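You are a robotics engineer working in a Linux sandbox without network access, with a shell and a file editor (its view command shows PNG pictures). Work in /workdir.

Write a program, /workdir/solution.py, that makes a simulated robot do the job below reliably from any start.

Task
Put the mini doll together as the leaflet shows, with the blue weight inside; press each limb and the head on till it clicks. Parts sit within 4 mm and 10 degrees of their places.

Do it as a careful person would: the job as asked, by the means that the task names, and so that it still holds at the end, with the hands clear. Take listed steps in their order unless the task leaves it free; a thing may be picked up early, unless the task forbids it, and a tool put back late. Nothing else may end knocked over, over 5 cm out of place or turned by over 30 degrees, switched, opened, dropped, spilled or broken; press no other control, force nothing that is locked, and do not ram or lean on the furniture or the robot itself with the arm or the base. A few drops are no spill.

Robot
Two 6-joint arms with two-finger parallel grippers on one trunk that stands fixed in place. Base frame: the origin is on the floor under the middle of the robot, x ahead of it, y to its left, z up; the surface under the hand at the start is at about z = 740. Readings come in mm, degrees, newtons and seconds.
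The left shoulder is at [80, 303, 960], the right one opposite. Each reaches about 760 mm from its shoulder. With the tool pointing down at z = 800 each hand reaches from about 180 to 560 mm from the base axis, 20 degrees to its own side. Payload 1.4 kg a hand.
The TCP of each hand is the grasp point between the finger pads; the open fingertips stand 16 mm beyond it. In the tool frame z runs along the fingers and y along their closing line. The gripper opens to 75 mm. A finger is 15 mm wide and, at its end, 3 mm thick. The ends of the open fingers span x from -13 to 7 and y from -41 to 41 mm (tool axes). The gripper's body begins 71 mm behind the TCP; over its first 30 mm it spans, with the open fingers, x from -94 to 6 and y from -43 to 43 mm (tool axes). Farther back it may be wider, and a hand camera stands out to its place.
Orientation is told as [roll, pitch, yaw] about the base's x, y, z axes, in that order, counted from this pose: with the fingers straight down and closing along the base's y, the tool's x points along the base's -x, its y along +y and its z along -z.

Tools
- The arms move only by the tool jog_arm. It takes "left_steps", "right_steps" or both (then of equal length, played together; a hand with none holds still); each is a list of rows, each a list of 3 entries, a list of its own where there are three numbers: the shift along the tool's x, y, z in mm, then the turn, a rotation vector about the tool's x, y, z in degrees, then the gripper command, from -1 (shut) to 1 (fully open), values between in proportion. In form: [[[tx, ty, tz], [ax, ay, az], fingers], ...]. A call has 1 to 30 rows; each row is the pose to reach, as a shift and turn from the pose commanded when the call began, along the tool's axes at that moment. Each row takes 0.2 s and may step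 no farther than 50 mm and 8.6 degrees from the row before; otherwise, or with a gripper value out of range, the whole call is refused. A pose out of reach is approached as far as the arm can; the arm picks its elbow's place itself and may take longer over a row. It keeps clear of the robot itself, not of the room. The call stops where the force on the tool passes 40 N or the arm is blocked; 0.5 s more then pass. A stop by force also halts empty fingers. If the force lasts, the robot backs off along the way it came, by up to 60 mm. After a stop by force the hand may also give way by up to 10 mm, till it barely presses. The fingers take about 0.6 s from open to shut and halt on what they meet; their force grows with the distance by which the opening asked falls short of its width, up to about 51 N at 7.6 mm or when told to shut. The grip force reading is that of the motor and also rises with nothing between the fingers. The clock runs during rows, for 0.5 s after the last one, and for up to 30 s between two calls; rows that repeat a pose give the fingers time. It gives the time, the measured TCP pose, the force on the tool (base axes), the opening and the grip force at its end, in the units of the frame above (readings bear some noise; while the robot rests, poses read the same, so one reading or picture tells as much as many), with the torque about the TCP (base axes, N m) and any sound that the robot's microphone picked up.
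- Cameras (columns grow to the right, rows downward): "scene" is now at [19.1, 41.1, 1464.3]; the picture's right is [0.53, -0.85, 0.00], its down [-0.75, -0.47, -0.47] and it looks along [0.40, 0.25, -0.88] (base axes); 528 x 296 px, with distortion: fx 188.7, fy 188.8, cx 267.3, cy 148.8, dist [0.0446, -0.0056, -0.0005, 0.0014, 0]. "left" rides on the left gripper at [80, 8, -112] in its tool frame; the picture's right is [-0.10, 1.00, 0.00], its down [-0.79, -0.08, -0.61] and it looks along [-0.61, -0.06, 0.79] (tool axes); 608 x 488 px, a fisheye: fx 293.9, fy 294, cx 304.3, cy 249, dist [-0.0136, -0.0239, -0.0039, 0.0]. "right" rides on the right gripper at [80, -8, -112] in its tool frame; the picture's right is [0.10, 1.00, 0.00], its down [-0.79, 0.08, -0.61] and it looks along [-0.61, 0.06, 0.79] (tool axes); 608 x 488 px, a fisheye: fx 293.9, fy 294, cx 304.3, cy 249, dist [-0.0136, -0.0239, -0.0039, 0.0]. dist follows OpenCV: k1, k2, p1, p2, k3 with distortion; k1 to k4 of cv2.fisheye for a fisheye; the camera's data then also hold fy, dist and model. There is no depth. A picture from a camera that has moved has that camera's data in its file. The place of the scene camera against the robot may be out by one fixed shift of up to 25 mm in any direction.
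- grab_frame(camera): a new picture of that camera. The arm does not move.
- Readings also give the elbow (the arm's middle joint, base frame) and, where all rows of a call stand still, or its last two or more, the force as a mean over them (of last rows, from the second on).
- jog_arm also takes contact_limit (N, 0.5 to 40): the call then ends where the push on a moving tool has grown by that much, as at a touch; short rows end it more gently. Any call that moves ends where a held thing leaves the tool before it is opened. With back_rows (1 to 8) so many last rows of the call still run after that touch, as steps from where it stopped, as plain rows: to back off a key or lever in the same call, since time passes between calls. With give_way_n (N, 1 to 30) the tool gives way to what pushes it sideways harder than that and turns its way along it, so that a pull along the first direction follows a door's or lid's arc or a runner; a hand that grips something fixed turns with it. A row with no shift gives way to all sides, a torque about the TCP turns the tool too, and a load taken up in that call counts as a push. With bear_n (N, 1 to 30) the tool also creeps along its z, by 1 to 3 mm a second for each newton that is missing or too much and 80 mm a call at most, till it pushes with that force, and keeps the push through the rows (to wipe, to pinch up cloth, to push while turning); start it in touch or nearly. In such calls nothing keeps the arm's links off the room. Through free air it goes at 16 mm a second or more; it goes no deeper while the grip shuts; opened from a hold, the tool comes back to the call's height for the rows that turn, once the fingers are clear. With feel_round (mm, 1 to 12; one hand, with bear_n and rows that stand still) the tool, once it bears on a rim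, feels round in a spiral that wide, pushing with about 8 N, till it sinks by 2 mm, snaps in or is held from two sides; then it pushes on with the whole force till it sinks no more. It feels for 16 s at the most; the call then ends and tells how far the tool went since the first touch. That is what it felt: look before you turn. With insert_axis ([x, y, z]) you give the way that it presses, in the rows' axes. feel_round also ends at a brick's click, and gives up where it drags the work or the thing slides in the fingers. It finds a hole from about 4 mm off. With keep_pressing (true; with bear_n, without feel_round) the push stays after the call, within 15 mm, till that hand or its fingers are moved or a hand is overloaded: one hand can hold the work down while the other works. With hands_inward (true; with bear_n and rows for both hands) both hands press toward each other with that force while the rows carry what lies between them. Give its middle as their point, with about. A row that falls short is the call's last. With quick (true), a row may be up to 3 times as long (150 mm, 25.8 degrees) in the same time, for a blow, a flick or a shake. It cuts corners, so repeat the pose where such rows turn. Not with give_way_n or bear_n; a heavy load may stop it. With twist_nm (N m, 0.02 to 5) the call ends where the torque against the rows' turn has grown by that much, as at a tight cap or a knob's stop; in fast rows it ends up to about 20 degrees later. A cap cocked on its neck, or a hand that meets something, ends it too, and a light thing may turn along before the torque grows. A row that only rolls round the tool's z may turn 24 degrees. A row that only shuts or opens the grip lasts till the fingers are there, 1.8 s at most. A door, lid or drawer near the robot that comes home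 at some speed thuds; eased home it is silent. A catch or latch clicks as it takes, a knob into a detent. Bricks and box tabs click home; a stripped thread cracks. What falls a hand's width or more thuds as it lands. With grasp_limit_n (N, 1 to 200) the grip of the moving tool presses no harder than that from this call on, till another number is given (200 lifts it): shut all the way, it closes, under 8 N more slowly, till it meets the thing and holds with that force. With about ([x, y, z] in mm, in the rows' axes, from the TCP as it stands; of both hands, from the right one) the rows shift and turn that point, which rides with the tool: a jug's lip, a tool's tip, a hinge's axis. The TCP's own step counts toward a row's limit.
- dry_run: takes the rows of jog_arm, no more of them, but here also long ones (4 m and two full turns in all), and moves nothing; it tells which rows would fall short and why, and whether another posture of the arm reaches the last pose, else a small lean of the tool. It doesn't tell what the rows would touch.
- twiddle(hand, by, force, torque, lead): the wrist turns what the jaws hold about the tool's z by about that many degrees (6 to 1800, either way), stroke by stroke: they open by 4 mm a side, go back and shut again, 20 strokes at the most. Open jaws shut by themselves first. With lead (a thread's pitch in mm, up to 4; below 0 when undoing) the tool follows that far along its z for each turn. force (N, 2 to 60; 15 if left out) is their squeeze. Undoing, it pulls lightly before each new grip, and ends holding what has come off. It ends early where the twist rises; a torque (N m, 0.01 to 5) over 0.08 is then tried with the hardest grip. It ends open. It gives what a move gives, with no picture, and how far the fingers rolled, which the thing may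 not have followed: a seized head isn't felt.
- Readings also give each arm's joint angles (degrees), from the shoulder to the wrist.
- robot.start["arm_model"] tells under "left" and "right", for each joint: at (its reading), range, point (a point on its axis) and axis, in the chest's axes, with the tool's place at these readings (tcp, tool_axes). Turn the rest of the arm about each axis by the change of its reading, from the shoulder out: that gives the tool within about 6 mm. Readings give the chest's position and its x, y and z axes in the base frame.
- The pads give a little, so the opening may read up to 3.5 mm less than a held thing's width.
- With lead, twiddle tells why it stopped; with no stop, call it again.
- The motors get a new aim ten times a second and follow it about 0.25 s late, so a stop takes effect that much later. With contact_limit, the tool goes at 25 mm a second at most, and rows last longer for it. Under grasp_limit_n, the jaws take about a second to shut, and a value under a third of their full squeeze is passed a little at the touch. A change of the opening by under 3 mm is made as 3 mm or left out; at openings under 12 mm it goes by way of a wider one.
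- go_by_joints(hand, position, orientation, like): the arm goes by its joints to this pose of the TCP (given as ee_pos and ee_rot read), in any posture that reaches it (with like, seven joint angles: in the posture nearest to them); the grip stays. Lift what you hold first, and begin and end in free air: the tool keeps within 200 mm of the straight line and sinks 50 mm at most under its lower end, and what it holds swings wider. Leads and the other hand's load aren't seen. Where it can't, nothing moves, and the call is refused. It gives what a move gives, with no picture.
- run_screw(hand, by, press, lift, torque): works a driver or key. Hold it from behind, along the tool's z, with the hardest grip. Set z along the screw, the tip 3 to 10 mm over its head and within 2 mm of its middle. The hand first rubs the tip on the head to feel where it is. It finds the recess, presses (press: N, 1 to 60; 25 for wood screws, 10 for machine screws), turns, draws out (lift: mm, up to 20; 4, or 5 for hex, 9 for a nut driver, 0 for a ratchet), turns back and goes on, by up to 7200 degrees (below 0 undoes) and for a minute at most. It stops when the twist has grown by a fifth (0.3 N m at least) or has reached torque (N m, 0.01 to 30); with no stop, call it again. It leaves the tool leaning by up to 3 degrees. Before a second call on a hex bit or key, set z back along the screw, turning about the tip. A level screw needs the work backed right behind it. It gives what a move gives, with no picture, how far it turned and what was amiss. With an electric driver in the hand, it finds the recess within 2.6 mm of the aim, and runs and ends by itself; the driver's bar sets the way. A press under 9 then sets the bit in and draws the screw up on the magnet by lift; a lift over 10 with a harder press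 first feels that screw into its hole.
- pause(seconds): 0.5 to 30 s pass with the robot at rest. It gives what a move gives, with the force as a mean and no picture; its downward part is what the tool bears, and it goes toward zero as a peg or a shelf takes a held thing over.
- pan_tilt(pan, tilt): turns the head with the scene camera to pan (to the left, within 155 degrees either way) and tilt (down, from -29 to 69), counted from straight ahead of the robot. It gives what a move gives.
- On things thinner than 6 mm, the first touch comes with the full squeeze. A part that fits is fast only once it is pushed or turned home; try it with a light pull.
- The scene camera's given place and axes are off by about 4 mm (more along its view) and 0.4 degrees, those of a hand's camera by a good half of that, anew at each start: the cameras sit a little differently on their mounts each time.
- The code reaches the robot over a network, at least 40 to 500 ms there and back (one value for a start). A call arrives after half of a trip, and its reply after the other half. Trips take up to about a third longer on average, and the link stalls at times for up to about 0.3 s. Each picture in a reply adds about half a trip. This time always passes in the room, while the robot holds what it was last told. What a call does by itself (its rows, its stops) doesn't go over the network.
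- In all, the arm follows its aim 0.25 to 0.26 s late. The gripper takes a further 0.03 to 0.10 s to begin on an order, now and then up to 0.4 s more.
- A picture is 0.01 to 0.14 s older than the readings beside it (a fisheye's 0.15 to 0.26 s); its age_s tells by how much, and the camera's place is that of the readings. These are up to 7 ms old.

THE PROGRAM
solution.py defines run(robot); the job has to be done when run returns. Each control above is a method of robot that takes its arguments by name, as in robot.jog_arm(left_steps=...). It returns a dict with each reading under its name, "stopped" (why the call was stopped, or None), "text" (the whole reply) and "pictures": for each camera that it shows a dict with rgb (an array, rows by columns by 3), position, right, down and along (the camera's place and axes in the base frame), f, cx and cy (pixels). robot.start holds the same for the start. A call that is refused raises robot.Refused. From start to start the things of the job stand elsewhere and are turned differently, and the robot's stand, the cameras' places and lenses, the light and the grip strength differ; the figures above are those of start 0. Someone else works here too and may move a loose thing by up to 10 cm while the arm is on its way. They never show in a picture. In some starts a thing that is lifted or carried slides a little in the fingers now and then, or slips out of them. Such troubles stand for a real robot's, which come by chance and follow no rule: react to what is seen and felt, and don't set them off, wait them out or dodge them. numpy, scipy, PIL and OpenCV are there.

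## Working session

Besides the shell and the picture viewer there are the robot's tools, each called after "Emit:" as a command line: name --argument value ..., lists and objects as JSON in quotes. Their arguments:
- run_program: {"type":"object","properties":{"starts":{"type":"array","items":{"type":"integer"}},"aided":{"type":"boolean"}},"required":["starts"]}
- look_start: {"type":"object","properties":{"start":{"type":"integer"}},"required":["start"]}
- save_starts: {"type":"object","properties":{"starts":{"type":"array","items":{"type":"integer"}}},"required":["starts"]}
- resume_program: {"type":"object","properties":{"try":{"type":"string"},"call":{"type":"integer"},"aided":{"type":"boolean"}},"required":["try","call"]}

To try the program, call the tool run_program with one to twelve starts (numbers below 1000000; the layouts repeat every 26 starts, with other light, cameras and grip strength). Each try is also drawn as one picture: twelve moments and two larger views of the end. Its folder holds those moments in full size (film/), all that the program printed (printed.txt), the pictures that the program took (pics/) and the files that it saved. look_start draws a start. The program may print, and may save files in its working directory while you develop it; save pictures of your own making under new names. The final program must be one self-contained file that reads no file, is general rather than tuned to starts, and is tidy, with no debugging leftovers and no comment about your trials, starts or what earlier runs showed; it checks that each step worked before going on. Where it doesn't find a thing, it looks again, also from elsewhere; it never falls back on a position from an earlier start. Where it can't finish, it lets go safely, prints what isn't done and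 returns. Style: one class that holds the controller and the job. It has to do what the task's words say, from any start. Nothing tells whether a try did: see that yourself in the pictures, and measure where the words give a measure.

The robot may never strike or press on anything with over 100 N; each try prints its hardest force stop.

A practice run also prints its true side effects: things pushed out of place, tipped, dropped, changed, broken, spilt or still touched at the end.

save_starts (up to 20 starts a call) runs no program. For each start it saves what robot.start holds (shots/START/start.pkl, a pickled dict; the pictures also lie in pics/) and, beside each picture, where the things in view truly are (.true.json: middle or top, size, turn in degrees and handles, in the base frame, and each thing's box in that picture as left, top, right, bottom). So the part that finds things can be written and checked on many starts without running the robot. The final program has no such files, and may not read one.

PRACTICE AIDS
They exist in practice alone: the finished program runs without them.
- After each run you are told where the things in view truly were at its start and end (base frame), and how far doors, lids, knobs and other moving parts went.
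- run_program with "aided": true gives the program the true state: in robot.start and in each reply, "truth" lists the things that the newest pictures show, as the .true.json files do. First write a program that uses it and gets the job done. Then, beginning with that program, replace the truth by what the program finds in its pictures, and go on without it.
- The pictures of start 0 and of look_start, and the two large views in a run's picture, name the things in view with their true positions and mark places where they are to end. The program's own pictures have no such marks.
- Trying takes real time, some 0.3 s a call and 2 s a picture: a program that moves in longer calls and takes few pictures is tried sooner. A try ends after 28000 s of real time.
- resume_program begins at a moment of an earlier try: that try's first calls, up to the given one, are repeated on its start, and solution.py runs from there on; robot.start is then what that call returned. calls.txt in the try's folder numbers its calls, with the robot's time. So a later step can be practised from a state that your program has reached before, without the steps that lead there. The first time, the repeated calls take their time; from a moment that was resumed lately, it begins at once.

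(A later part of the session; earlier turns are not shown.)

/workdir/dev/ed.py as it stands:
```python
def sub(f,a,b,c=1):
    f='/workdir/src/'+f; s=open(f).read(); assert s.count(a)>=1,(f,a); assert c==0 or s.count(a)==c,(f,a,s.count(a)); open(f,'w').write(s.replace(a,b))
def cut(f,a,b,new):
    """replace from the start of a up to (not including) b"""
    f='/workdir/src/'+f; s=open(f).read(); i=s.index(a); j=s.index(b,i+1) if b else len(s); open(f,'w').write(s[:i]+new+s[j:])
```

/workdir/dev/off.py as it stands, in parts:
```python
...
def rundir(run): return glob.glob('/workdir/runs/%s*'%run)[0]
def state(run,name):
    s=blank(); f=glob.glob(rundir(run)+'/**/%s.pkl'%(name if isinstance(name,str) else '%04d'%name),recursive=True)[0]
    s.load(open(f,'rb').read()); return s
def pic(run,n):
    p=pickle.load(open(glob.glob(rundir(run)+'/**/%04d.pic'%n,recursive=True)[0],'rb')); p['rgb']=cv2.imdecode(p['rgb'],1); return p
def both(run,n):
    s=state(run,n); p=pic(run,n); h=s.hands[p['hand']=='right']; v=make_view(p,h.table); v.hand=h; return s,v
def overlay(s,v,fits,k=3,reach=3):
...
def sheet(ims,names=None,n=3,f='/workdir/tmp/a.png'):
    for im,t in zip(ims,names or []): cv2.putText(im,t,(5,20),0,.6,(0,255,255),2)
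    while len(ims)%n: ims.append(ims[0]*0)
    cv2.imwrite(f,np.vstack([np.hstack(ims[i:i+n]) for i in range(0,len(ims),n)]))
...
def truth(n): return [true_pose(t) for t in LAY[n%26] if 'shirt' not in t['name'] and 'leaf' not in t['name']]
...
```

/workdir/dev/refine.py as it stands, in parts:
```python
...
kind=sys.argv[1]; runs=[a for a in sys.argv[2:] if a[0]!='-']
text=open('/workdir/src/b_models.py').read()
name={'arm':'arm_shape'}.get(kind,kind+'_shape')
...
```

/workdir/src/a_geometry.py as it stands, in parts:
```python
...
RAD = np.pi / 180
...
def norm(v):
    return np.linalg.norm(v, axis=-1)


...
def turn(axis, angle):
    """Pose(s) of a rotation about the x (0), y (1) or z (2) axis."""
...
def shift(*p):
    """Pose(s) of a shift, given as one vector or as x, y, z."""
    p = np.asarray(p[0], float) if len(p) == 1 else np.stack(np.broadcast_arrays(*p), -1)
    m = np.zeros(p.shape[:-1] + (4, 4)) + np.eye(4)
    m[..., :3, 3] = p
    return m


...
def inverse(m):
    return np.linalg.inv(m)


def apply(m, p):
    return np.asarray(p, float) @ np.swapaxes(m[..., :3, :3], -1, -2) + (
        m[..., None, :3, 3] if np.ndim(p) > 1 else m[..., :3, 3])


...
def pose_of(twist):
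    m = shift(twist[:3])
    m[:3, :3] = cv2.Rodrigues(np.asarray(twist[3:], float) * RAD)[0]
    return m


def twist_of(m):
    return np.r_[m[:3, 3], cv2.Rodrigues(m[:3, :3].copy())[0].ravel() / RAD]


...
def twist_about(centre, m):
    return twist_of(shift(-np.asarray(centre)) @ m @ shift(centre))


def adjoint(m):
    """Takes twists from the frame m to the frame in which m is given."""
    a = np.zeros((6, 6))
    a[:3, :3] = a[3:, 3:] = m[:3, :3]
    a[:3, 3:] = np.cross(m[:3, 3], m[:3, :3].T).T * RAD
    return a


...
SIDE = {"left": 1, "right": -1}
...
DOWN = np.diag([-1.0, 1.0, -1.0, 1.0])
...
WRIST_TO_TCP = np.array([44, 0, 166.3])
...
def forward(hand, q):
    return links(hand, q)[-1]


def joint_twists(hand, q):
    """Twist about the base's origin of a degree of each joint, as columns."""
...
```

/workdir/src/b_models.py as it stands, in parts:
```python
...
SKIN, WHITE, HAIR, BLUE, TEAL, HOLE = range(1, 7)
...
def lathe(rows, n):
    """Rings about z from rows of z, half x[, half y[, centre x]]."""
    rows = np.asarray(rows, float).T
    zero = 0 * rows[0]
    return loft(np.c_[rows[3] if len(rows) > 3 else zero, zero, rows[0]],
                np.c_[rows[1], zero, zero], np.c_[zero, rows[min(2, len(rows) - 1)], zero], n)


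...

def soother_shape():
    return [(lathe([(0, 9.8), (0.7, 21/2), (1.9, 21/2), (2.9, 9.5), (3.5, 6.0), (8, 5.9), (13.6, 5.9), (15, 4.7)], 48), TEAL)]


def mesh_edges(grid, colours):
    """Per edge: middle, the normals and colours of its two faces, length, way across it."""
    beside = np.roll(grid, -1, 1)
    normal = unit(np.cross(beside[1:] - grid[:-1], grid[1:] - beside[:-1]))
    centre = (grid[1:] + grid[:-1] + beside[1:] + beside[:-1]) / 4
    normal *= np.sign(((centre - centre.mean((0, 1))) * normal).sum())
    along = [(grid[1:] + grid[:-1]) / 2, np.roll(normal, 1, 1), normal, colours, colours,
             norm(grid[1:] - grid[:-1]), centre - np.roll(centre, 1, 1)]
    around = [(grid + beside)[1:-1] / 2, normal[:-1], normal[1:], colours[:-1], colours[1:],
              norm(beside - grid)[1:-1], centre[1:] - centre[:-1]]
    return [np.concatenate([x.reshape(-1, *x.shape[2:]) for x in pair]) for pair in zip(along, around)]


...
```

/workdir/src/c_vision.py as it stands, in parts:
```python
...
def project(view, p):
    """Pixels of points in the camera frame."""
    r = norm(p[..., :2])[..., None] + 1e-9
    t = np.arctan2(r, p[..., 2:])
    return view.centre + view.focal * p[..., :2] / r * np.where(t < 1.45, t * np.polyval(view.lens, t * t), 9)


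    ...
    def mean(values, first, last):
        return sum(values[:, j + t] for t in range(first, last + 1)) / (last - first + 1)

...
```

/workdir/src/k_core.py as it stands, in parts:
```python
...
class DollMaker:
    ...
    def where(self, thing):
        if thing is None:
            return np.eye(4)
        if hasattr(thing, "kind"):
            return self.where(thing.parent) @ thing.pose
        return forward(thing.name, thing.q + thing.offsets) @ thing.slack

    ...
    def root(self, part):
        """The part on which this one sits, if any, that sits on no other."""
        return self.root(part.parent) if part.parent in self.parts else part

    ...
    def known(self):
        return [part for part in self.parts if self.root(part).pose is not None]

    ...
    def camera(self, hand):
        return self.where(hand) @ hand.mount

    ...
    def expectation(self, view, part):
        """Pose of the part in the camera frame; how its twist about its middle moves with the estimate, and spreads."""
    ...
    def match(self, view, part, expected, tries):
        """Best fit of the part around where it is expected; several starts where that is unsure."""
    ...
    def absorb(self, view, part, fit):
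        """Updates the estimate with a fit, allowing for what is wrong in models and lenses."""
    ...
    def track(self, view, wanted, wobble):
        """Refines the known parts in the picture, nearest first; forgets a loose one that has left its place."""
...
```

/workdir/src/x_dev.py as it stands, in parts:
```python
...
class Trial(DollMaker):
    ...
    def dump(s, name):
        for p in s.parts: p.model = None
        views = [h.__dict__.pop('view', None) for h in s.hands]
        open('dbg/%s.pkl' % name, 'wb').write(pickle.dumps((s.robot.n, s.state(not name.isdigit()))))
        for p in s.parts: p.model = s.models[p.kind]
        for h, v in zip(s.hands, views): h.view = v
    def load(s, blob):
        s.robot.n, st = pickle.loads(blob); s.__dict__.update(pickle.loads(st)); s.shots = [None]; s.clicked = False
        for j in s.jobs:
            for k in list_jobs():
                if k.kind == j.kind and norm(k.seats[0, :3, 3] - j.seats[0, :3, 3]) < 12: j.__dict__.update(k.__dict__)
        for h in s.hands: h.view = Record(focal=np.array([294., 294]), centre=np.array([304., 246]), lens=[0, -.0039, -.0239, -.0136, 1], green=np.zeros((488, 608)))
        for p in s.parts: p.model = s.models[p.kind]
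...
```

Emit:
resume_program --try "036_start24" --call 434 --aided true

```text
start 24: the program ran to its end; ended at 810 s after 25 calls; force stops 3, the hardest at 40 N; side effects: none; picture: runs/038_start24/film.png
truly, at the start (base frame, mm): mini doll torso middle [467.0, 152.0, 788.0], turned 142.0 degrees; body weight middle [395.0, 305.0, 781.0], turned 37.0 degrees; mini doll leg middle [470.0, 241.0, 758.0], turned 7.0 degrees; mini doll leg middle [507.0, -59.0, 758.0], turned 11.0 degrees; mini doll arm middle [583.0, 308.0, 750.0], turned -146.0 degrees; mini doll arm middle [487.0, 19.0, 750.0], turned 169.0 degrees; mini doll head middle [594.0, 211.0, 774.0], turned -48.0 degrees; magnetic soother middle [621.0, 91.0, 748.0], turned -9.0 degrees; pink baby t-shirt middle [583.0, -450.0, 742.0], its own corners (two of the hem, then the upper outer ends) [[416.0, -603.0, 742.0], [388.0, -335.0, 745.0], [649.0, -233.0, 743.0], [693.0, -649.0, 743.0]], the middle of its top edge [743.0, -433.0, 742.0], 100% lying open
truly, at the end (base frame, mm): mini doll torso middle [491.0, 181.0, 766.0], turned -132.0 degrees; mini doll leg middle [507.0, 244.0, 806.0], turned -41.0 degrees; mini doll leg middle [470.0, 202.0, 836.0], turned -42.0 degrees; mini doll arm middle [543.0, 208.0, 770.0], turned 49.0 degrees; mini doll arm middle [489.0, 147.0, 813.0], turned 47.0 degrees; mini doll head middle [548.0, 134.0, 771.0], turned -132.0 degrees; magnetic soother middle [621.0, 91.0, 748.0], turned -9.0 degrees; leaflet middle [870.0, 121.0, 873.0], turned -103.0 degrees; pink baby t-shirt middle [583.0, -450.0, 742.0], its own corners (two of the hem, then the upper outer ends) [[416.0, -603.0, 742.0], [388.0, -335.0, 745.0],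 [649.0, -233.0, 743.0], [693.0, -649.0, 743.0]], the middle of its top edge [743.0, -433.0, 742.0], 100% lying open
, 39.0, 57.7, 90.3, -59.9] cmd [ 32.8  66.   38.   58.   90.  -60. ] [-7.3, 3.9, -0.8] [0.01, -0.07, -0.02] radial [-0.36  0.29  2.57]
q3 33 781.5 [32.9, 65.7, 0.0, 33.9, 63.1, 90.3, -59.9] cmd [ 32.8  66.   33.   63.   90.  -60. ] [-5.0, 3.7, -0.7] [-0.02, -0.03, -0.01] radial [-1.41  3.22 -0.45]
#442 STOPPED stopped in row 6 (left hand): the force on the tool passed its limit at 40 N (the readings are from after the stop); the commanded pose is now the measured one
q3 29 783.3 [32.9, 66.6, 0.0, 36.1, 64.6, 90.2, -59.9] cmd [ 32.92  66.74  35.91  64.71  90.24 -59.91] [8.5, -6.4, -0.2] [0.06, 0.08, 0.03] radial [0. 0. 0.]
q3 45 789.3 [9.7, 64.4, 0.0, 46.4, 51.1, 111.6, -103.1] cmd [  10.    66.    45.    51.   112.4 -103. ] [-8.7, 0.8, -1.1] [0.04, 0.04, 0.02] radial [-4.    1.41  5.98]
q3 38 791.6 [9.8, 63.2, 0.0, 39.6, 56.5, 111.6, -103.1] cmd [  10.    66.    38.    58.   112.4 -103. ] [-6.8, 1.4, -0.5] [-0.01, -0.05, -0.04] radial [-8.57 -8.81 15.27]
q3 33 794.0 [9.8, 62.9, 0.0, 36.9, 61.7, 111.6, -103.1] cmd [  10.    66.    33.    63.   112.4 -103. ] [-18.8, 3.0, -3.3] [0.0, -0.07, -0.04] radial [-3.26  1.59  8.64]
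q3 29 796.3 [9.8, 62.2, 0.0, 38.7, 63.7, 111.6, -103.1] cmd [  10.    66.    29.    67.   112.4 -103. ] [-33.6, 7.5, -9.0] [-0.03, -0.09, 0.02] radial [ 7.26 16.28 -9.85]
#450 STOPPED stopped in row 4 (left hand): the force on the tool passed its limit at 40 N (the readings are from after the stop); the commanded pose is now the measured one
q3 25 797.6 [9.8, 63.2, 0.0, 38.6, 63.7, 111.6, -103.1] cmd [   9.82   63.17   38.77   63.62  111.59 -103.1 ] [8.0, -0.7, 0.2] [-0.01, 0.05, -0.01] radial [0. 0. 0.]
q3 45 803.3 [33.0, 63.8, 0.0, 47.2, 50.4, 113.1, -102.8] cmd [  32.8   66.    45.    51.   112.4 -103. ] [-5.4, 5.0, -1.1] [0.0, 0.01, 0.02] radial [-4.46 -0.26 10.81]
q3 38 805.6 [32.9, 63.9, 0.0, 39.5, 57.1, 113.1, -102.9] cmd [  32.8   66.    38.    58.   112.4 -103. ] [-7.7, 5.1, -1.1] [-0.04, -0.07, 0.03] radial [-6.96 -3.93 12.23]
q3 33 807.9 [32.9, 64.2, 0.0, 33.3, 62.7, 113.1, -102.9] cmd [  32.8   66.    33.    63.   112.4 -103. ] [-7.2, 4.9, -0.8] [-0.02, -0.07, 0.0] radial [-8.9  -5.66 14.23]
#457 STOPPED stopped in row 6 (left hand): the force on the tool passed its limit at 40 N (the readings are from after the stop); the commanded pose is now the measured one
q3 29 809.7 [33.0, 65.8, 0.0, 36.2, 65.7, 113.0, -102.8] cmd [  32.99   65.7    36.31   65.66  112.99 -102.84] [3.4, -1.7, -1.0] [0.0, 0.08, -0.02] radial [ 0. -0.  0.]
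```

```bash
cd /workdir; cut -c1-220 runs/038_start24/printed.txt; ls runs/038_start24/pics
```

```text
anchor 771.8 [22.4, 33.2, 0.0, 64.6, 66.3, 89.7, -60.2] cmd [ 22.46  33.13  64.57  66.39  89.79 -60.24] [0.2, -0.5, 0.3] [0.01, 0.03, 0.01] radial [-0.06  0.02 -0.51]
q3 45 776.9 [32.9, 64.4, 0.0, 47.4, 49.9, 90.3, -59.9] cmd [ 32.8  66.   45.   51.   90.  -60. ] [-6.5, 4.2, 0.2] [-0.03, -0.04, 0.01] radial [-0.36  1.28  4.27]
q3 38 779.2 [32.9, 65.3, 0.0, 39.0, 57.7, 90.3, -59.9] cmd [ 32.8  66.   38.   58.   90.  -60. ] [-7.3, 3.9, -0.8] [0.01, -0.07, -0.02] radial [-0.36  0.29  2.57]
q3 33 781.5 [32.9, 65.7, 0.0, 33.9, 63.1, 90.3, -59.9] cmd [ 32.8  66.   33.   63.   90.  -60. ] [-5.0, 3.7, -0.7] [-0.02, -0.03, -0.01] radial [-1.41  3.22 -0.45]
#442 STOPPED stopped in row 6 (left hand): the force on the tool passed its limit at 40 N (the readings are from after the stop); the commanded pose is now the measured one
q3 29 783.3 [32.9, 66.6, 0.0, 36.1, 64.6, 90.2, -59.9] cmd [ 32.92  66.74  35.91  64.71  90.24 -59.91] [8.5, -6.4, -0.2] [0.06, 0.08, 0.03] radial [0. 0. 0.]
q3 45 789.3 [9.7, 64.4, 0.0, 46.4, 51.1, 111.6, -103.1] cmd [  10.    66.    45.    51.   112.4 -103. ] [-8.7, 0.8, -1.1] [0.04, 0.04, 0.02] radial [-4.    1.41  5.98]
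q3 38 791.6 [9.8, 63.2, 0.0, 39.6, 56.5, 111.6, -103.1] cmd [  10.    66.    38.    58.   112.4 -103. ] [-6.8, 1.4, -0.5] [-0.01, -0.05, -0.04] radial [-8.57 -8.81 15.27]
q3 33 794.0 [9.8, 62.9, 0.0, 36.9, 61.7, 111.6, -103.1] cmd [  10.    66.    33.    63.   112.4 -103. ] [-18.8, 3.0, -3.3] [0.0, -0.07, -0.04] radial [-3.26  1.59  8.64]
q3 29 796.3 [9.8, 62.2, 0.0, 38.7, 63.7, 111.6, -103.1] cmd [  10.    66.    29.    67.   112.4 -103. ] [-33.6, 7.5, -9.0] [-0.03, -0.09, 0.02] radial [ 7.26 16.28 -9.85]
#450 STOPPED stopped in row 4 (left hand): the force on the tool passed its limit at 40 N (the readings are from after the stop); the commanded pose is now the measured one
q3 25 797.6 [9.8, 63.2, 0.0, 38.6, 63.7, 111.6, -103.1] cmd [   9.82   63.17   38.77   63.62  111.59 -103.1 ] [8.0, -0.7, 0.2] [-0.01, 0.05, -0.01] radial [0. 0. 0.]
q3 45 803.3 [33.0, 63.8, 0.0, 47.2, 50.4, 113.1, -102.8] cmd [  32.8   66.    45.    51.   112.4 -103. ] [-5.4, 5.0, -1.1] [0.0, 0.01, 0.02] radial [-4.46 -0.26 10.81]
q3 38 805.6 [32.9, 63.9, 0.0, 39.5, 57.1, 113.1, -102.9] cmd [  32.8   66.    38.    58.   112.4 -103. ] [-7.7, 5.1, -1.1] [-0.04, -0.07, 0.03] radial [-6.96 -3.93 12.23]
q3 33 807.9 [32.9, 64.2, 0.0, 33.3, 62.7, 113.1, -102.9] cmd [  32.8   66.    33.    63.   112.4 -103. ] [-7.2, 4.9, -0.8] [-0.02, -0.07, 0.0] radial [-8.9  -5.66 14.23]
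#457 STOPPED stopped in row 6 (left hand): the force on the tool passed its limit at 40 N (the readings are from after the stop); the commanded pose is now the measured one
q3 29 809.7 [33.0, 65.8, 0.0, 36.2, 65.7, 113.0, -102.8] cmd [  32.99   65.7    36.31   65.66  112.99 -102.84] [3.4, -1.7, -1.0] [0.0, 0.08, -0.02] radial [ 0. -0.  0.]
485_left.json
485_left.png
494_left.json
494_left.png
495_scene.json
495_scene.png
502_left.json
502_left.png
503_scene.json
503_scene.png
509_left.json
509_left.png
510_scene.json
510_scene.png
```

```bash
cd /workdir/dev; export OMP_NUM_THREADS=1 OPENBLAS_NUM_THREADS=1; cat sv.py; python3 - <<'EOF'
from ed import *
cut('b_models.py','def soother_shape','\n\n\ndef mesh_edges','''def soother_shape():
    rows = [(0, 9.9), (0.6, 10.5), (2.3, 10.5), (2.9, 9.9), (3.1, 5.8), (8, 5.8), (13.6, 5.7), (15, 4.3)]
    return [(lathe(rows, 48), TEAL)]''')
EOF
cat > t42.py <<'EOF'
from off import *
for run in ['036_start%d'%n for n in (0,1,4,8,16,24)]+['035_start10']:
    n=int(run.split('start')[1]); T=truth(n)
    Ps=sorted(glob.glob(rundir(run)+'/dbg/P*.pkl'))
    for f in (Ps[0],Ps[2],Ps[-1]):
        s=state(run,os.path.basename(f)[:-4])
        e=[min((s.where(p)[:3,3]-P[:3,3] for k,P in T if k==p.kind),key=norm) for p in s.known() if p.parent is None and p is not s.torso]
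        print(run,f[-9:-4],np.median(e,0) if e else '',*[h.offsets for h in s.hands],np.sqrt(np.diag(s.covariance))[:6])
EOF
python3 t42.py
```

```text
from off import *
run=sys.argv[1]; ims=[]
for f in sorted(glob.glob(rundir(run)+'/**/*.pic',recursive=True)):
    p=pic(run,int(f[-8:-4])); im=p['rgb'][...,::-1].copy(); cv2.putText(im,f[-8:-4]+p['hand'],(5,20),0,.7,(0,255,255),2); ims.append(cv2.resize(im,None,fx=.66,fy=.66,interpolation=cv2.INTER_AREA))
sheet(ims,n=5)
036_start0 P0028 [ 0.42 -9.07  0.03] [ 0.67  0.22 -0.15 -0.63 -1.8   1.01] [0.2  0.17 0.26 1.28 2.68 2.72] [0.32 0.37 0.68 0.53 0.36 0.41]
036_start0 P0095 [ 0.78 -8.9  -0.28] [ 0.33  0.28 -0.2  -0.39 -1.76  1.03] [ 0.39  0.46 -0.16  1.52  2.86  2.8 ] [0.21 0.19 0.27 0.25 0.18 0.32]
036_start0 P0652 [  64.91 -251.98    0.73] [ 0.22  0.19  0.19 -0.71 -1.7   0.96] [ 0.04  0.56 -0.19  1.64  3.04  2.19] [0.1  0.1  0.14 0.13 0.09 0.24]
036_start1 P0028 [ 61.73 -25.42  -0.17] [ 0.3   0.34 -0.07  2.14 -2.33  1.22] [ 0.09  0.04 -0.02  3.84  2.11 -0.52] [0.28 0.38 0.68 0.54 0.36 0.42]
036_start1 P0059 [ 60.4  -25.55  -0.25] [ 0.08  0.11  0.4   1.68 -1.95  1.16] [ 0.15  0.02  0.08  3.79  2.14 -0.5 ] [0.2  0.27 0.39 0.31 0.19 0.34]
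036_start1 P0164 [ 61.3  -24.59  -0.2 ] [ 0.01 -0.05  0.54  1.71 -1.88  1.22] [ 0.35  0.14  0.21  3.58  2.22 -0.35] [0.15 0.19 0.25 0.18 0.11 0.29]
036_start4 P0028 [11.27 -3.37  0.21] [ 0.83  0.36 -0.41 -2.63  1.22  0.32] [ 0.06  0.31 -0.88 -1.95  0.31  1.71] [0.32 0.4  0.7  0.53 0.36 0.41]
036_start4 P0100 [11.51 -2.33  0.12] [ 0.81  0.44 -0.5  -2.86  1.55  0.5 ] [ 0.15  0.31 -0.78 -1.99  0.33  1.72] [0.22 0.25 0.37 0.29 0.25 0.33]
036_start4 P0673  [ 0.62 -0.02  0.14 -2.83  1.71  0.37] [-0.1   0.13  0.19 -2.94  0.14  1.22] [0.1  0.12 0.18 0.13 0.09 0.24]
036_start8 P0028 [ 1.53 -4.   -0.05] [ 0.83 -0.42  0.34 -0.58 -0.43 -2.15] [0.82 0.44 0.4  0.22 2.18 1.76] [0.27 0.39 0.7  0.55 0.36 0.41]
036_start8 P0091 [ 0.   -3.99 -0.16] [ 0.62 -0.56  0.69 -1.16 -0.24 -2.29] [0.66 0.61 0.16 0.43 2.36 1.6 ] [0.17 0.25 0.35 0.26 0.16 0.32]
036_start8 P0545  [ 0.69 -0.19  0.52 -1.05 -0.3  -2.7 ] [0.34 0.19 0.4  0.65 3.08 1.55] [0.1  0.13 0.17 0.14 0.1  0.26]
036_start16 P0028 [-11.41  -8.4   -0.17] [ 0.3   0.34 -0.07  2.14 -2.33  1.22] [ 0.09  0.04 -0.02  3.84  2.11 -0.52] [0.28 0.38 0.68 0.54 0.36 0.42]
036_start16 P0059 [-12.08  -8.5   -0.25] [ 0.08  0.11  0.4   1.68 -1.95  1.16] [ 0.15  0.02  0.08  3.79  2.14 -0.5 ] [0.2  0.27 0.39 0.31 0.19 0.34]
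036_start16 P0164 [-12.12  -7.58  -0.2 ] [ 0.01 -0.05  0.54  1.71 -1.88  1.22] [ 0.35  0.14  0.21  3.58  2.22 -0.35] [0.15 0.19 0.25 0.18 0.11 0.29]
036_start24 P0028 [-30.26  19.04   0.17] [-1.43  0.51  0.53  8.19  0.08 -1.24] [ 0.92  1.47 -1.05  4.38 -1.45  0.62] [0.24 0.37 0.64 0.51 0.33 0.4 ]
036_start24 P0103 [-29.57  21.74   0.08] [-2.19  0.11  0.6   8.11  0.67 -1.36] [ 1.32  2.28 -2.17  5.01 -1.22  0.71] [0.18 0.23 0.3  0.23 0.15 0.31]
036_start24 P0719 [-237.98  211.48    0.18] [-1.78  0.39  0.65  8.15  0.59 -1.43] [ 0.78  0.91  0.    4.63 -1.03  0.62] [0.11 0.11 0.13 0.11 0.08 0.24]
035_start10 P0301 [-14.63  -4.63  -0.1 ] [ 0.89 -0.36  0.84  1.02  0.74 -0.03] [-1.61 -0.28  0.77  5.   -1.05  1.91] [0.14 0.17 0.23 0.19 0.13 0.27]
035_start10 P0402 [-36.59   6.21   0.15] [ 0.97 -0.3   0.64  1.28  0.76  0.  ] [-1.65 -0.33  0.81  5.02 -0.99  1.96] [0.12 0.14 0.2  0.16 0.11 0.26]
035_start10 P0444 [-14.55  -5.37   0.23] [ 0.97 -0.31  0.63  1.34  0.76 -0.02] [-1.66 -0.36  0.86  5.   -0.99  1.95] [0.12 0.14 0.19 0.15 0.11 0.26]
```

```bash
cd /workdir/dev; export OMP_NUM_THREADS=1 OPENBLAS_NUM_THREADS=1; sed -i "s|^def rundir(run): .*|def rundir(run): return sorted(glob.glob('/workdir/runs/%s*'%run))[0]|" off.py; cat > t43.py <<'EOF'
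from off import *
for run,n in (('036_start24',437),('036_start24',441),('036_start24',460)):
    s,v=both(run,n); h=v.hand
    if n>437:
        s0=state(run,437); s0.hands[0].q=h.q; s0.hands[0].slack=np.eye(4); s0.hands[0].opening=h.opening; s=s0; h=v.hand=s.hands[0]
    print(n,h.q,h.offsets,twist_of(h.slack))
    c0=s.where(h)
    k=slice(h.slot.start+6,h.slot.start+12); s.covariance[k,k]+=np.diag([15.]*3+[3.]*3)**2
    e=s.expectation(v,s.soother); print(project(v,e.middle),norm(e.middle))
    for p in (s.head,s.torso,s.soother,s.parts[5],s.parts[6],s.parts[3],s.parts[4],s.torso):
        e=s.expectation(v,p); fit=s.match(v,p,e,12); print(p.kind,fit.match,fit.shown,fit.oddness)
        if fit.good: s.absorb(v,p,fit)
    d=twist_about(c0[:3,3],s.where(h)@inverse(c0)); print('world twist at tcp',d,'joints',np.linalg.solve(adjoint(shift(-c0[:3,3]))@joint_twists(h.name,h.q+h.offsets),d))
    if n==437: ims=[overlay(s,v,[(p,s.expectation(v,p).pose) for p in s.known()])]
    else: ims.append(overlay(s,v,[(p,s.expectation(v,p).pose) for p in s.known()]))
sheet(ims)
EOF
python3 t43.py
```

```text
437 [  32.67   69.64   36.59   60.94  112.08 -102.86] [-1.74 -0.17  1.11  7.83  0.63 -1.46] [ 0.31 -0.34 -0.26  0.23  0.08  0.16]
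[322.19 206.94] 215.60690030972881
head 0.7993013135651749 159.28050597832464 4.9164445846229725
torso 0.667097762266778 134.97442923759803 10.067062987171806
soother 0.9814595829930435 101.90260313353394 3.8616256938959417
left arm 0.0 0.0 0.0
right arm 0.8856017125856067 149.36639788437307 2.49652927016814
leg 0.9083430898010489 69.72639751926425 1.7956121734089316
leg 0.0 0.0 0.0
torso 0.8005521350449061 137.01642500578495 0.46268704867621485
world twist at tcp [-28.49  13.09 -29.79   1.17   3.82  -0.61] joints [  0.1   -8.97  23.77 -11.11  -0.99  -0.48]
441 [ 19.77  61.89  38.88  40.5   76.35 -21.65] [-1.74 -0.17  1.11  7.83  0.63 -1.46] [0. 0. 0. 0. 0. 0.]
[277.25  58.24] 197.82116649619144
head 0.9890754333201254 91.29169108432325 1.7221173223521384
torso 0.9178827406233744 97.32715943313127 0.5935594119869556
soother 0.8633316345403405 94.61769224561726 0.6470223425741338
left arm 0.0 0.0 0.0
right arm 0.0 0.0 0.0
leg 0.0 0.0 0.0
leg 0.0 0.0 0.0
torso 0.9331215774703546 93.13742694125533 0.18995689619648803
world twist at tcp [-19.68   1.63  -5.7    1.76  -0.12  -1.58] joints [ 0.86 -8.2  16.73 -7.75  1.13 -1.52]
460 [  34.13   68.14   35.45   58.16  119.72 -102.79] [-1.74 -0.17  1.11  7.83  0.63 -1.46] [0. 0. 0. 0. 0. 0.]
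[295.93 232.25] 254.12947691498306
head 0.9781171825162378 133.64405154440112 1.9785356161077507
torso 0.6898530170223631 105.00394993965597 0.36392382167962956
soother 0.050269426839294244 76.82653503652034 0.2783191036803086
left arm 0.0 0.0 0.0
right arm 0.9540807491729323 146.60620926258463 0.5114529960946274
leg 0.9495621314277266 92.45490508220615 0.05814917880375986
leg 0.0 0.0 0.0
torso 0.6895975166816382 102.71092304458462 0.09146828432132265
world twist at tcp [-18.02   8.84  -6.65  -0.29   0.75  -0.48] joints [  0.06 -10.93  22.67 -11.44  -0.71  -0.35]
```

View /workdir/tmp/a.png

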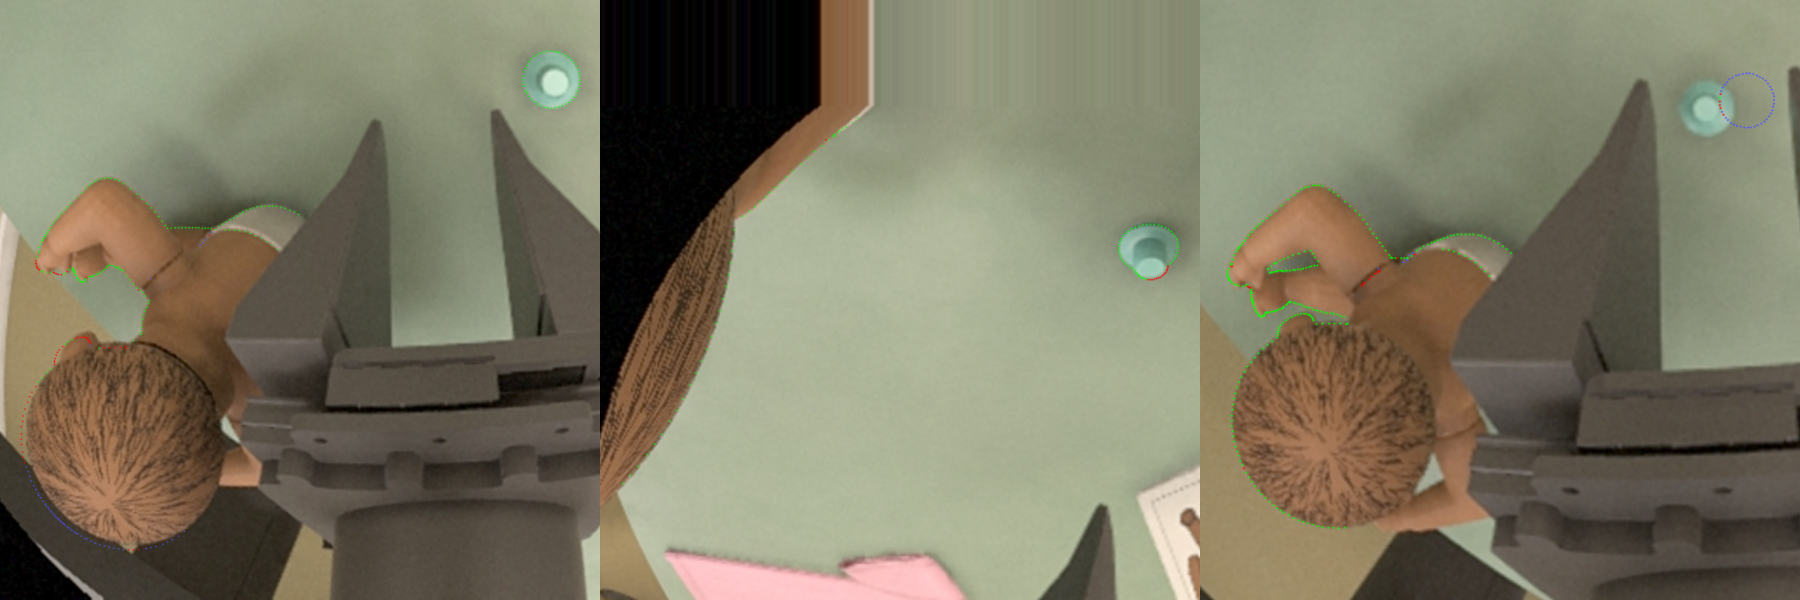

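```bash
cd /workdir/dev; export OMP_NUM_THREADS=1 OPENBLAS_NUM_THREADS=1; cat > t44.py <<'EOF'
from off import *
import sys
out={}
for run in sys.argv[1:]:
    n=int(run.split('start')[1]); T=truth(n); data=[]; last={}
    for f in sorted(glob.glob(rundir(run)+'/dbg/*.pic')):
        k=int(f[-8:-4]); s=state(run,k); h=s.hands[pic(run,k)['hand']=='right']
        if h.name in last and np.abs(last[h.name]-h.q).max()<8: continue
        # anchor: parts that still lie at their first places
        A,B=[],[]
        if k<28: s1=state(run,'P0028')
        else: s1=s
        for p in s1.known():
            if p.parent is None:
                if k<=28 or norm(s1.where(p)[:3,3]-first[p.index])<12:
                    P=min((P for kk,P in T if kk==p.kind),key=lambda P:norm(P[:3,3]-s1.where(p)[:3,3]))
                    A.append(apply(s1.where(p),p.model.middle)); B.append(apply(P,p.model.middle))
        if k<=28: first={p.index:s1.where(p)[:3,3] for p in s1.known()}
        if len(A)>=4:
            A,B=np.array(A),np.array(B); a,b=(A-A.mean(0))[:,:2],(B-B.mean(0))[:,:2]
            ang=np.arctan2((a[:,0]*b[:,1]-a[:,1]*b[:,0]).sum(),(a*b).sum())/RAD
            W=shift(B.mean(0)*(1,1,0))@turn(2,ang)@shift(-A.mean(0)*(1,1,0))
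        s,v=both(run,k); h=v.hand
        if k<28:
            for p,q in zip(s.parts,s1.parts): p.pose=q.pose
            s.covariance=s1.covariance
            for a,b in zip(s.hands,s1.hands): a.offsets,a.mount,a.slack=b.offsets,b.mount,np.eye(4)
        kk=slice(h.slot.start+6,h.slot.start+12); s.covariance[kk,kk]+=np.diag([4.]*3+[1.5]*3)**2
        for p in s.parts: p.fit=None
        s.track(v,[],30)
        good=[p for p in s.known() if p.fit and p.fit.good and s.root(p).parent is None]
        if len(good)>=3 and sum(p.fit.matched for p in good)>300:
            last[h.name]=h.q; data.append((h.index,k,h.q,W@s.camera(h),h.mount))
    out[run]=data; print(run,len(data),ang,W[:2,3],flush=True)
    pickle.dump(data,open('/workdir/tmp/cal_%s.pkl'%run,'wb'))
EOF
(python3 t44.py 036_start24 036_start0 036_start4 > ../tmp/o1.txt 2>&1 &) ; python3 t44.py 036_start8 036_start1 036_start16; sleep 20; cat ../tmp/o1.txt
```

```text
036_start8 64 0.6422112964028831 [ 1.01 -2.58]
036_start1 102 1.2280108916998433 [-0.43 -1.58]
036_start16 31 0.49570363309164495 [11.68  2.62]
#437 FORGET soother
#443 FORGET soother
#460 FORGET soother
036_start24 99 -1.7779770768247365 [27.23 -0.14]
036_start0 95 0.7317719771035471 [1.71 2.11]
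```

```bash
cd /workdir/dev; export OMP_NUM_THREADS=1 OPENBLAS_NUM_THREADS=1; cat > t45.py <<'EOF'
from off import *
from scipy.optimize import least_squares
def fk(name,q,x,model):
    s=SIDE[name]; d=x[:6]; base=pose_of(x[6:12]); gain=x[12:18]; L=x[18:22]; M=pose_of(x[22:28])
    q=q+d+gain*(q-[0,30,90,50,90,0])/50
    f=shift(60,300*s,960)@base@turn(2,-s*q[0])@shift(20,0,0)@turn(1,q[1])@shift(0,0,264+L[0])@turn(1,q[2]-90)@shift(245+L[1],0,60)@turn(1,q[3]-90)@shift(0,0,-74-L[2])@turn(0,s*(q[4]-90))@turn(2,s*q[5])@DOWN@shift(WRIST_TO_TCP+[0,0,L[3]])
    return f@M
sets={'offs':(10,1e-3,1e-3,1e-3,1e-3,(1.6,.25)),'offs+base':(10,20,2,1e-3,1e-3,(1.6,.25)),'offs+gain':(10,1e-3,1e-3,3,1e-3,(1.6,.25)),'offs+len':(10,1e-3,1e-3,1e-3,10,(1.6,.25)),'offs+tool':(10,1e-3,1e-3,1e-3,1e-3,(10,3))}
for run in sys.argv[1:]:
    data=pickle.load(open('/workdir/tmp/cal_%s.pkl'%run,'rb'))
    for i,name in enumerate(SIDE):
        D=[d for d in data if d[0]==i]; m0=state(run,8).hands[i].mount
        for nm,(a,b,c,g,l,t) in sets.items():
            sd=np.r_[[a]*6,[b]*3,[c]*3,[g]*6,[l]*4,[t[0]]*3,[t[1]]*3]
            def res(z):
                x=z*sd; r=np.array([twist_about(C[:3,3],fk(name,q,x,0)@m0@inverse(C)) for _,k,q,C,m in D])
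                return np.r_[(r/np.r_[[2]*3,[.5]*3]).ravel(),z]
            z=least_squares(res,np.zeros(28),loss='soft_l1',max_nfev=15).x; r=res(z)[:-28].reshape(-1,6)*np.r_[[2]*3,[.5]*3]; x=z*sd
            print(run,name,len(D),nm,'rms',np.sqrt((r**2).mean(0)),'|',x[:6],x[6:][sd[6:]>(1.7 if nm!='offs+tool' else .2)])
EOF
python3 t45.py 036_start24 036_start8 036_start16
```

```text
036_start24 left 74 offs rms [12.17  6.45  8.16  0.41  0.74  0.38] | [-0.09  6.05 -8.88 11.49  0.71 -1.62] []
036_start24 left 74 offs+base rms [2.93 1.98 2.26 0.44 0.68 0.34] | [ 0.19 -0.02  0.39  8.47  0.52 -1.29] [35.66 -0.12 -3.69  0.21 -0.03 -0.01]
036_start24 left 74 offs+gain rms [7.02 3.58 6.35 0.54 1.   1.14] | [ 0.49  7.46 -9.82 11.69  0.54 -1.63] [-3.85 -1.2   1.31  1.14 -0.47  0.76]
036_start24 left 74 offs+len rms [4.81 6.57 6.6  0.41 0.81 0.49] | [-0.79  2.65 -4.69 10.93  0.74 -2.16] [12.93 16.36 -2.41 12.2 ]
036_start24 left 74 offs+tool rms [12.37  6.38  8.06  0.41  0.74  0.38] | [-0.07  5.99 -8.87 11.51  0.71 -1.71] [ 6.99  4.53  0.87  0.13  0.09 -0.14]
036_start24 right 25 offs rms [1.89 2.59 2.04 0.2  0.37 0.39] | [-2.09  2.77 -2.94  5.63 -0.58 -0.41] []
036_start24 right 25 offs+base rms [1.11 1.46 1.04 0.14 0.31 0.41] | [-0.96  0.82  0.2   5.04 -1.17  0.7 ] [18.59  0.9  -2.86 -0.05 -0.86 -0.04]
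036_start24 right 25 offs+gain rms [1.55 2.3  1.76 0.27 0.29 0.46] | [-0.95  3.39 -4.05  5.32 -0.49 -0.33] [-1.22 -1.04 -0.28 -0.73  0.1  -0.69]
036_start24 right 25 offs+len rms [1.53 2.62 2.05 0.2  0.37 0.39] | [-2.12  2.01 -1.35  4.8  -0.58 -0.42] [ 5.89  1.08 -0.9   6.11]
036_start24 right 25 offs+tool rms [1.86 2.58 2.03 0.21 0.36 0.38] | [-2.1   2.7  -2.79  5.58 -0.46 -0.36] [-5.33  0.18  4.01 -1.13 -0.03 -0.05]
036_start8 left 36 offs rms [1.37 1.25 1.01 0.2  0.25 0.23] | [ 0.23 -0.86  1.29 -1.43 -0.16 -2.36] []
036_start8 left 36 offs+base rms [1.14 1.15 0.65 0.14 0.23 0.22] | [-0.18  0.03  0.35 -1.17 -0.27 -2.62] [-4.74 -2.62  0.08  0.05 -0.33  0.01]
036_start8 left 36 offs+gain rms [1.1  1.21 0.69 0.2  0.2  0.24] | [ 0.16 -1.14  1.52 -1.43 -0.21 -2.31] [ 0.3   0.29 -0.14 -0.08 -0.06  0.12]
036_start8 left 36 offs+len rms [1.22 1.24 0.88 0.2  0.25 0.23] | [ 0.26 -0.58  1.04 -1.52 -0.16 -2.32] [-0.08 -1.77 -0.08 -0.38]
036_start8 left 36 offs+tool rms [1.33 1.28 1.   0.2  0.25 0.23] | [ 0.23 -0.85  1.23 -1.39 -0.18 -2.05] [ 3.17 -2.43 -0.28 -0.23 -0.02  0.35]
036_start8 right 28 offs rms [1.54 1.12 1.72 0.28 0.25 0.25] | [ 0.74  0.59 -0.33  0.94  3.43  0.9 ] []
036_start8 right 28 offs+base rms [1.08 0.91 0.9  0.23 0.21 0.24] | [ 1.16  0.3  -0.09  1.08  2.68  1.63] [ 4.19 -2.36 -2.86 -0.49 -0.71  0.05]
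036_start8 right 28 offs+gain rms [1.56 1.09 1.75 0.25 0.25 0.22] | [ 0.89  0.64 -0.54  0.95  3.38  0.88] [-0.16 -0.06 -0.18 -0.35 -0.25  0.06]
036_start8 right 28 offs+len rms [1.52 1.09 1.75 0.28 0.25 0.25] | [ 0.75  0.67 -0.35  0.86  3.43  0.9 ] [ 0.5  -0.35 -0.71  4.63]
036_start8 right 28 offs+tool rms [1.5  1.15 1.73 0.24 0.28 0.24] | [ 0.74  0.53 -0.27  0.94  3.55  1.1 ] [-0.38  5.73  4.49 -0.9   0.18 -0.25]
036_start16 left 27 offs rms [1.24 2.17 0.83 0.24 0.22 0.21] | [-1.31  1.06 -1.09  1.92 -1.95  0.37] []
036_start16 left 27 offs+base rms [0.83 0.98 0.67 0.17 0.18 0.2 ] | [-0.73  0.56  0.16  1.8  -2.36  0.97] [ 7.01  2.67 -1.78  0.12 -0.69  0.03]
036_start16 left 27 offs+gain rms [1.14 1.47 0.77 0.26 0.22 0.23] | [-0.99  1.13 -1.18  1.99 -1.95  0.36] [-0.66 -0.03  0.11 -0.21  0.02 -0.03]
036_start16 left 27 offs+len rms [1.09 1.93 0.78 0.24 0.22 0.21] | [-1.33  0.53 -0.37  1.77 -1.97  0.35] [ 2.21  1.76 -2.76  4.66]
036_start16 left 27 offs+tool rms [1.22 2.16 0.81 0.24 0.22 0.2 ] | [-1.3   1.03 -1.16  2.01 -1.93  0.35] [ 0.86 -0.25  1.05  0.3   0.22 -0.02]
036_start16 right 4 offs rms [1.16 3.29 3.23 0.2  0.24 0.13] | [ 0.01  1.54 -2.08  3.92  2.52 -1.07] []
036_start16 right 4 offs+base rms [1.17 0.82 1.47 0.09 0.11 0.03] | [ 0.7   0.67 -1.39  4.58  1.98 -0.23] [10.73 -1.88 -5.58 -0.3  -0.65  0.03]
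036_start16 right 4 offs+gain rms [1.23 1.93 1.78 0.25 0.17 0.35] | [ 0.61  1.88 -1.69  3.91  2.48 -0.87] [-0.6   1.    1.33 -0.16  0.39  0.09]
036_start16 right 4 offs+len rms [1.13 3.11 2.18 0.2  0.23 0.13] | [ 0.04 -0.44  1.16  2.71  2.5  -1.03] [-0.62  9.28 -3.97  1.42]
036_start16 right 4 offs+tool rms [0.93 3.14 3.24 0.21 0.16 0.13] | [-0.09  1.29 -1.25  3.47  2.78 -0.91] [-2.39  1.32 -1.5  -0.67 -0.09 -0.17]
```

```bash
cd /workdir/dev; export OMP_NUM_THREADS=1 OPENBLAS_NUM_THREADS=1; cat ../tmp/o1.txt | tail -1; cat > t46.py <<'EOF'
from off import *
from scipy.optimize import least_squares
def fk(name,q,x,nm,q0):
    d=x[:6]; M=pose_of(x[9:15]); T=forward(name,q+d)
    if nm=='shift': T=shift(x[6:9])@T
    if nm=='tcp': T[:3,3]=forward(name,q+np.r_[d[:3],x[6:9]/4])[:3,3]
    if nm=='swing': T=shift(apply(turn(2,-SIDE[name]*q[0]),x[6:9]))@T
    return T@M
for run in sys.argv[1:]:
    data=pickle.load(open('/workdir/tmp/cal_%s.pkl'%run,'rb')); n=int(run.split('start')[1])
    st=pickle.load(open('/workdir/shots/%d/start.pkl'%n,'rb'))
    for i,name in enumerate(SIDE):
        D=[d for d in data if d[0]==i]; m0=state(run,8).hands[i].mount; q0=np.delete(st[name+'_joint angles'],2)
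        for nm in ('shift','tcp','swing'):
            sd=np.r_[[1.5]*3,[8]*3,[25]*3,[1.6]*3,[.25]*3]
            def res(z):
                x=z*sd; r=np.array([twist_about(C[:3,3],fk(name,q,x,nm,q0)@m0@inverse(C)) for _,k,q,C,m in D])
                return np.r_[(r/np.r_[[2]*3,[.5]*3]).ravel(),z]
            z=least_squares(res,np.zeros(15),loss='soft_l1',max_nfev=15).x; r=res(z)[:-15].reshape(-1,6)*np.r_[[2]*3,[.5]*3]; x=z*sd
            print(run,name,len(D),nm,'rms',np.sqrt((r**2).mean(0)),'|',x[:6],x[6:9],'start err',(fk(name,q0,np.r_[x[:9],[0]*6],nm,q0)-forward(name,q0))[:3,3])
EOF
python3 t46.py 036_start24 036_start8 036_start16 036_start0 036_start1 036_start4
```

```text
036_start4 79 0.07514319434223102 [-10.83  -0.15]
036_start24 left 74 shift rms [2.94 1.92 2.31 0.44 0.68 0.36] | [ 0.19 -0.01  0.39  8.49  0.69 -1.37] [35.68 -0.33 -3.79] start err [-0.39 -3.86  4.04]
036_start24 left 74 tcp rms [8.65 6.19 9.24 0.39 0.74 0.41] | [-0.37  3.11 -5.13 10.9   0.68 -1.85] [ 25.67   2.27 -16.41] start err [-5.64  5.3  12.6 ]
036_start24 left 74 swing rms [3.68 8.41 2.27 0.43 0.68 0.37] | [ 0.06 -0.17  0.82  8.25  0.68 -1.48] [35.68  6.6  -0.84] start err [-2.76  9.16  5.82]
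036_start24 right 25 shift rms [1.24 1.66 1.64 0.19 0.31 0.39] | [-0.93  0.05  0.43  5.09 -0.59  0.37] [19.79  1.67 -3.08] start err [-3.    5.41  0.23]
036_start24 right 25 tcp rms [1.71 2.56 1.78 0.21 0.37 0.39] | [-2.25  2.09 -1.9   5.35 -0.59 -0.51] [16.55 -5.48 -5.78] start err [-10.13  -4.65   1.68]
036_start24 right 25 swing rms [1.47 2.98 1.75 0.18 0.32 0.39] | [-1.33  0.92 -0.21  4.85 -0.58  0.07] [ 9.17 -7.3   2.29] start err [-12.3   -8.43   4.06]
036_start8 left 36 shift rms [1.18 1.14 0.62 0.16 0.23 0.23] | [-0.18 -0.26  0.31 -1.13 -0.16 -2.66] [-4.87 -2.7   0.16] start err [-1.36 -0.89 -0.51]
036_start8 left 36 tcp rms [1.38 1.19 0.93 0.19 0.24 0.23] | [ 0.18 -0.43  0.79 -1.43 -0.17 -2.41] [-3.42 -1.3   2.54] start err [-0.14 -2.38 -1.37]
036_start8 left 36 swing rms [1.34 1.2  0.59 0.17 0.23 0.23] | [-0.04 -0.21  0.33 -1.22 -0.16 -2.54] [-4.02 -2.35 -0.29] start err [-0.76 -0.51 -1.31]
036_start8 right 28 shift rms [1.38 1.18 1.63 0.28 0.23 0.25] | [1.15 0.08 0.08 1.06 3.49 1.14] [ 4.57 -1.38 -2.81] start err [ 3.57 -6.97 -4.42]
036_start8 right 28 tcp rms [1.68 1.09 1.04 0.28 0.28 0.25] | [0.58 0.44 0.07 0.72 3.45 0.77] [ 1.81 10.29 25.46] start err [ 1.63  0.24 -3.62]
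036_start8 right 28 swing rms [1.48 1.34 1.68 0.27 0.23 0.25] | [ 1.01  0.33 -0.14  1.02  3.46  1.06] [ 0.85 -2.52 -1.35] start err [ 2.68 -6.52 -3.41]
036_start16 left 27 shift rms [0.87 1.03 0.7  0.24 0.22 0.21] | [-0.72 -0.05  0.15  1.9  -1.97  0.93] [ 7.02  2.28 -2.08] start err [-1.61  1.64 -0.4 ]
036_start16 left 27 tcp rms [1.19 1.95 0.75 0.24 0.22 0.21] | [-0.84  0.19  0.19  1.59 -1.95  0.8 ] [ 2.42 -2.72  4.07] start err [-2.3   2.16 -0.99]
036_start16 left 27 swing rms [1.13 1.95 0.67 0.25 0.22 0.21] | [-0.54  0.11  0.17  1.7  -1.95  1.09] [ 4.47  6.1  -0.86] start err [-2.17  2.95 -0.17]
036_start16 right 4 shift rms [0.85 0.71 2.44 0.13 0.2  0.07] | [ 0.61  0.11 -0.16  3.6   2.46 -0.53] [ 9.62  0.6  -1.2 ] start err [-5.02  1.13  2.96]
036_start16 right 4 tcp rms [1.57 3.06 2.02 0.24 0.26 0.19] | [-0.29  0.34 -0.23  3.2   2.51 -1.31] [ 7.7   5.91 -7.79] start err [-8.57 -4.1   1.51]
036_start16 right 4 swing rms [0.93 3.36 2.83 0.14 0.19 0.09] | [ 0.67  1.19  0.41  1.96  2.51 -0.45] [ 0.55 -6.05  8.59] start err [-11.58  -6.91   4.9 ]
036_start0 left 62 shift rms [2.26 1.87 1.54 0.36 0.65 0.33] | [-0.41  0.16  0.03 -0.4  -1.68  0.94] [-2.38  2.78 -1.65] start err [-0.33 -0.5  -2.9 ]
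036_start0 left 62 tcp rms [2.58 2.17 1.39 0.36 0.64 0.33] | [-0.54  0.25  0.3  -0.86 -1.68  0.86] [-0.26 -7.54 -5.34] start err [-0.34 -1.9  -2.43]
036_start0 left 62 swing rms [2.24 2.05 1.46 0.38 0.64 0.34] | [-0.33  0.44 -0.45 -0.27 -1.65  0.98] [-4.35  1.39 -3.06] start err [-0.89 -2.72 -3.7 ]
036_start0 right 33 shift rms [1.24 1.42 1.25 0.42 0.29 0.31] | [0.74 0.32 0.03 1.43 3.26 2.34] [3.91 2.99 0.7 ] start err [ 3.51 -3.13 -2.39]
036_start0 right 33 tcp rms [1.59 1.55 1.09 0.42 0.29 0.32] | [ 0.59  0.46 -0.43  1.73  3.32  2.25] [4.12 8.72 2.88] start err [ 0.05 -3.3  -1.86]
036_start0 right 33 swing rms [1.61 1.58 1.27 0.42 0.29 0.31] | [ 0.56  0.45 -0.2   1.5   3.28  2.22] [3.   2.42 1.81] start err [ 1.03 -2.63 -1.14]
036_start1 left 66 shift rms [1.88 1.17 1.38 0.18 0.37 0.26] | [ 0.29  0.15  0.03 -1.83  1.18 -0.98] [-8.14 -1.19  0.6 ] start err [-0.2  -1.58 -1.62]
036_start1 left 66 tcp rms [2.45 1.47 2.14 0.19 0.38 0.26] | [ 0.5   0.01  0.65 -2.2   1.23 -0.79] [-4.52  1.33 -9.16] start err [ 1.77 -0.31 -3.26]
036_start1 left 66 swing rms [2.16 1.48 1.29 0.18 0.37 0.26] | [ 0.37  0.39 -0.42 -1.59  1.23 -0.91] [-7.06 -3.76 -2.16] start err [ 0.6  -1.54 -3.55]
036_start1 right 36 shift rms [0.86 0.78 1.26 0.25 0.31 0.27] | [-0.13 -0.25  0.49  1.45 -0.05 -0.79] [ 5.67  0.57 -2.23] start err [-2.03  2.82 -1.86]
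036_start1 right 36 tcp rms [1.07 1.52 1.41 0.23 0.31 0.27] | [-0.49  0.37  0.07  1.19 -0.07 -1.06] [ 3.01 -1.98 -2.18] start err [-3.42  0.26 -1.39]
036_start1 right 36 swing rms [1.   1.34 1.28 0.25 0.31 0.27] | [-0.06 -0.2   0.56  1.31 -0.04 -0.75] [ 3.8  -3.18 -2.51] start err [-5.01 -2.06 -2.73]
036_start4 left 56 shift rms [1.86 2.17 1.84 0.47 0.58 0.6 ] | [ 0.42  0.14  0.01 -2.83  2.05  0.21] [-13.01  -0.95  -0.59] start err [-3.32  7.08 -2.45]
036_start4 left 56 tcp rms [2.96 3.08 2.06 0.61 0.7  0.74] | [ 1.39 -0.86  1.68 -3.34  2.29  0.8 ] [-10.28   8.16  -3.06] start err [ 3.91  1.67 -3.65]
036_start4 left 56 swing rms [2.44 3.62 2.03 0.47 0.59 0.61] | [ 0.49 -1.13  0.73 -2.24  2.09  0.28] [-3.87 -7.87 -7.39] start err [ 3.5  -3.2  -6.15]
036_start4 right 23 shift rms [1.16 1.33 1.25 0.18 0.3  0.27] | [-0.06  0.41 -0.28 -2.89  0.4   1.19] [-13.16  -0.74   2.8 ] start err [-0.04 -1.4  -0.71]
036_start4 right 23 tcp rms [1.36 1.49 2.45 0.19 0.34 0.27] | [ 0.65  0.26  0.1  -3.07  0.36  1.68] [-4.35  3.26 12.87] start err [ 3.75  3.87 -2.64]
036_start4 right 23 swing rms [1.21 1.47 1.26 0.19 0.31 0.27] | [ 0.45  0.46 -0.24 -3.03  0.41  1.59] [-9.18  0.33  4.21] start err [4.24 3.07 0.2 ]
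```

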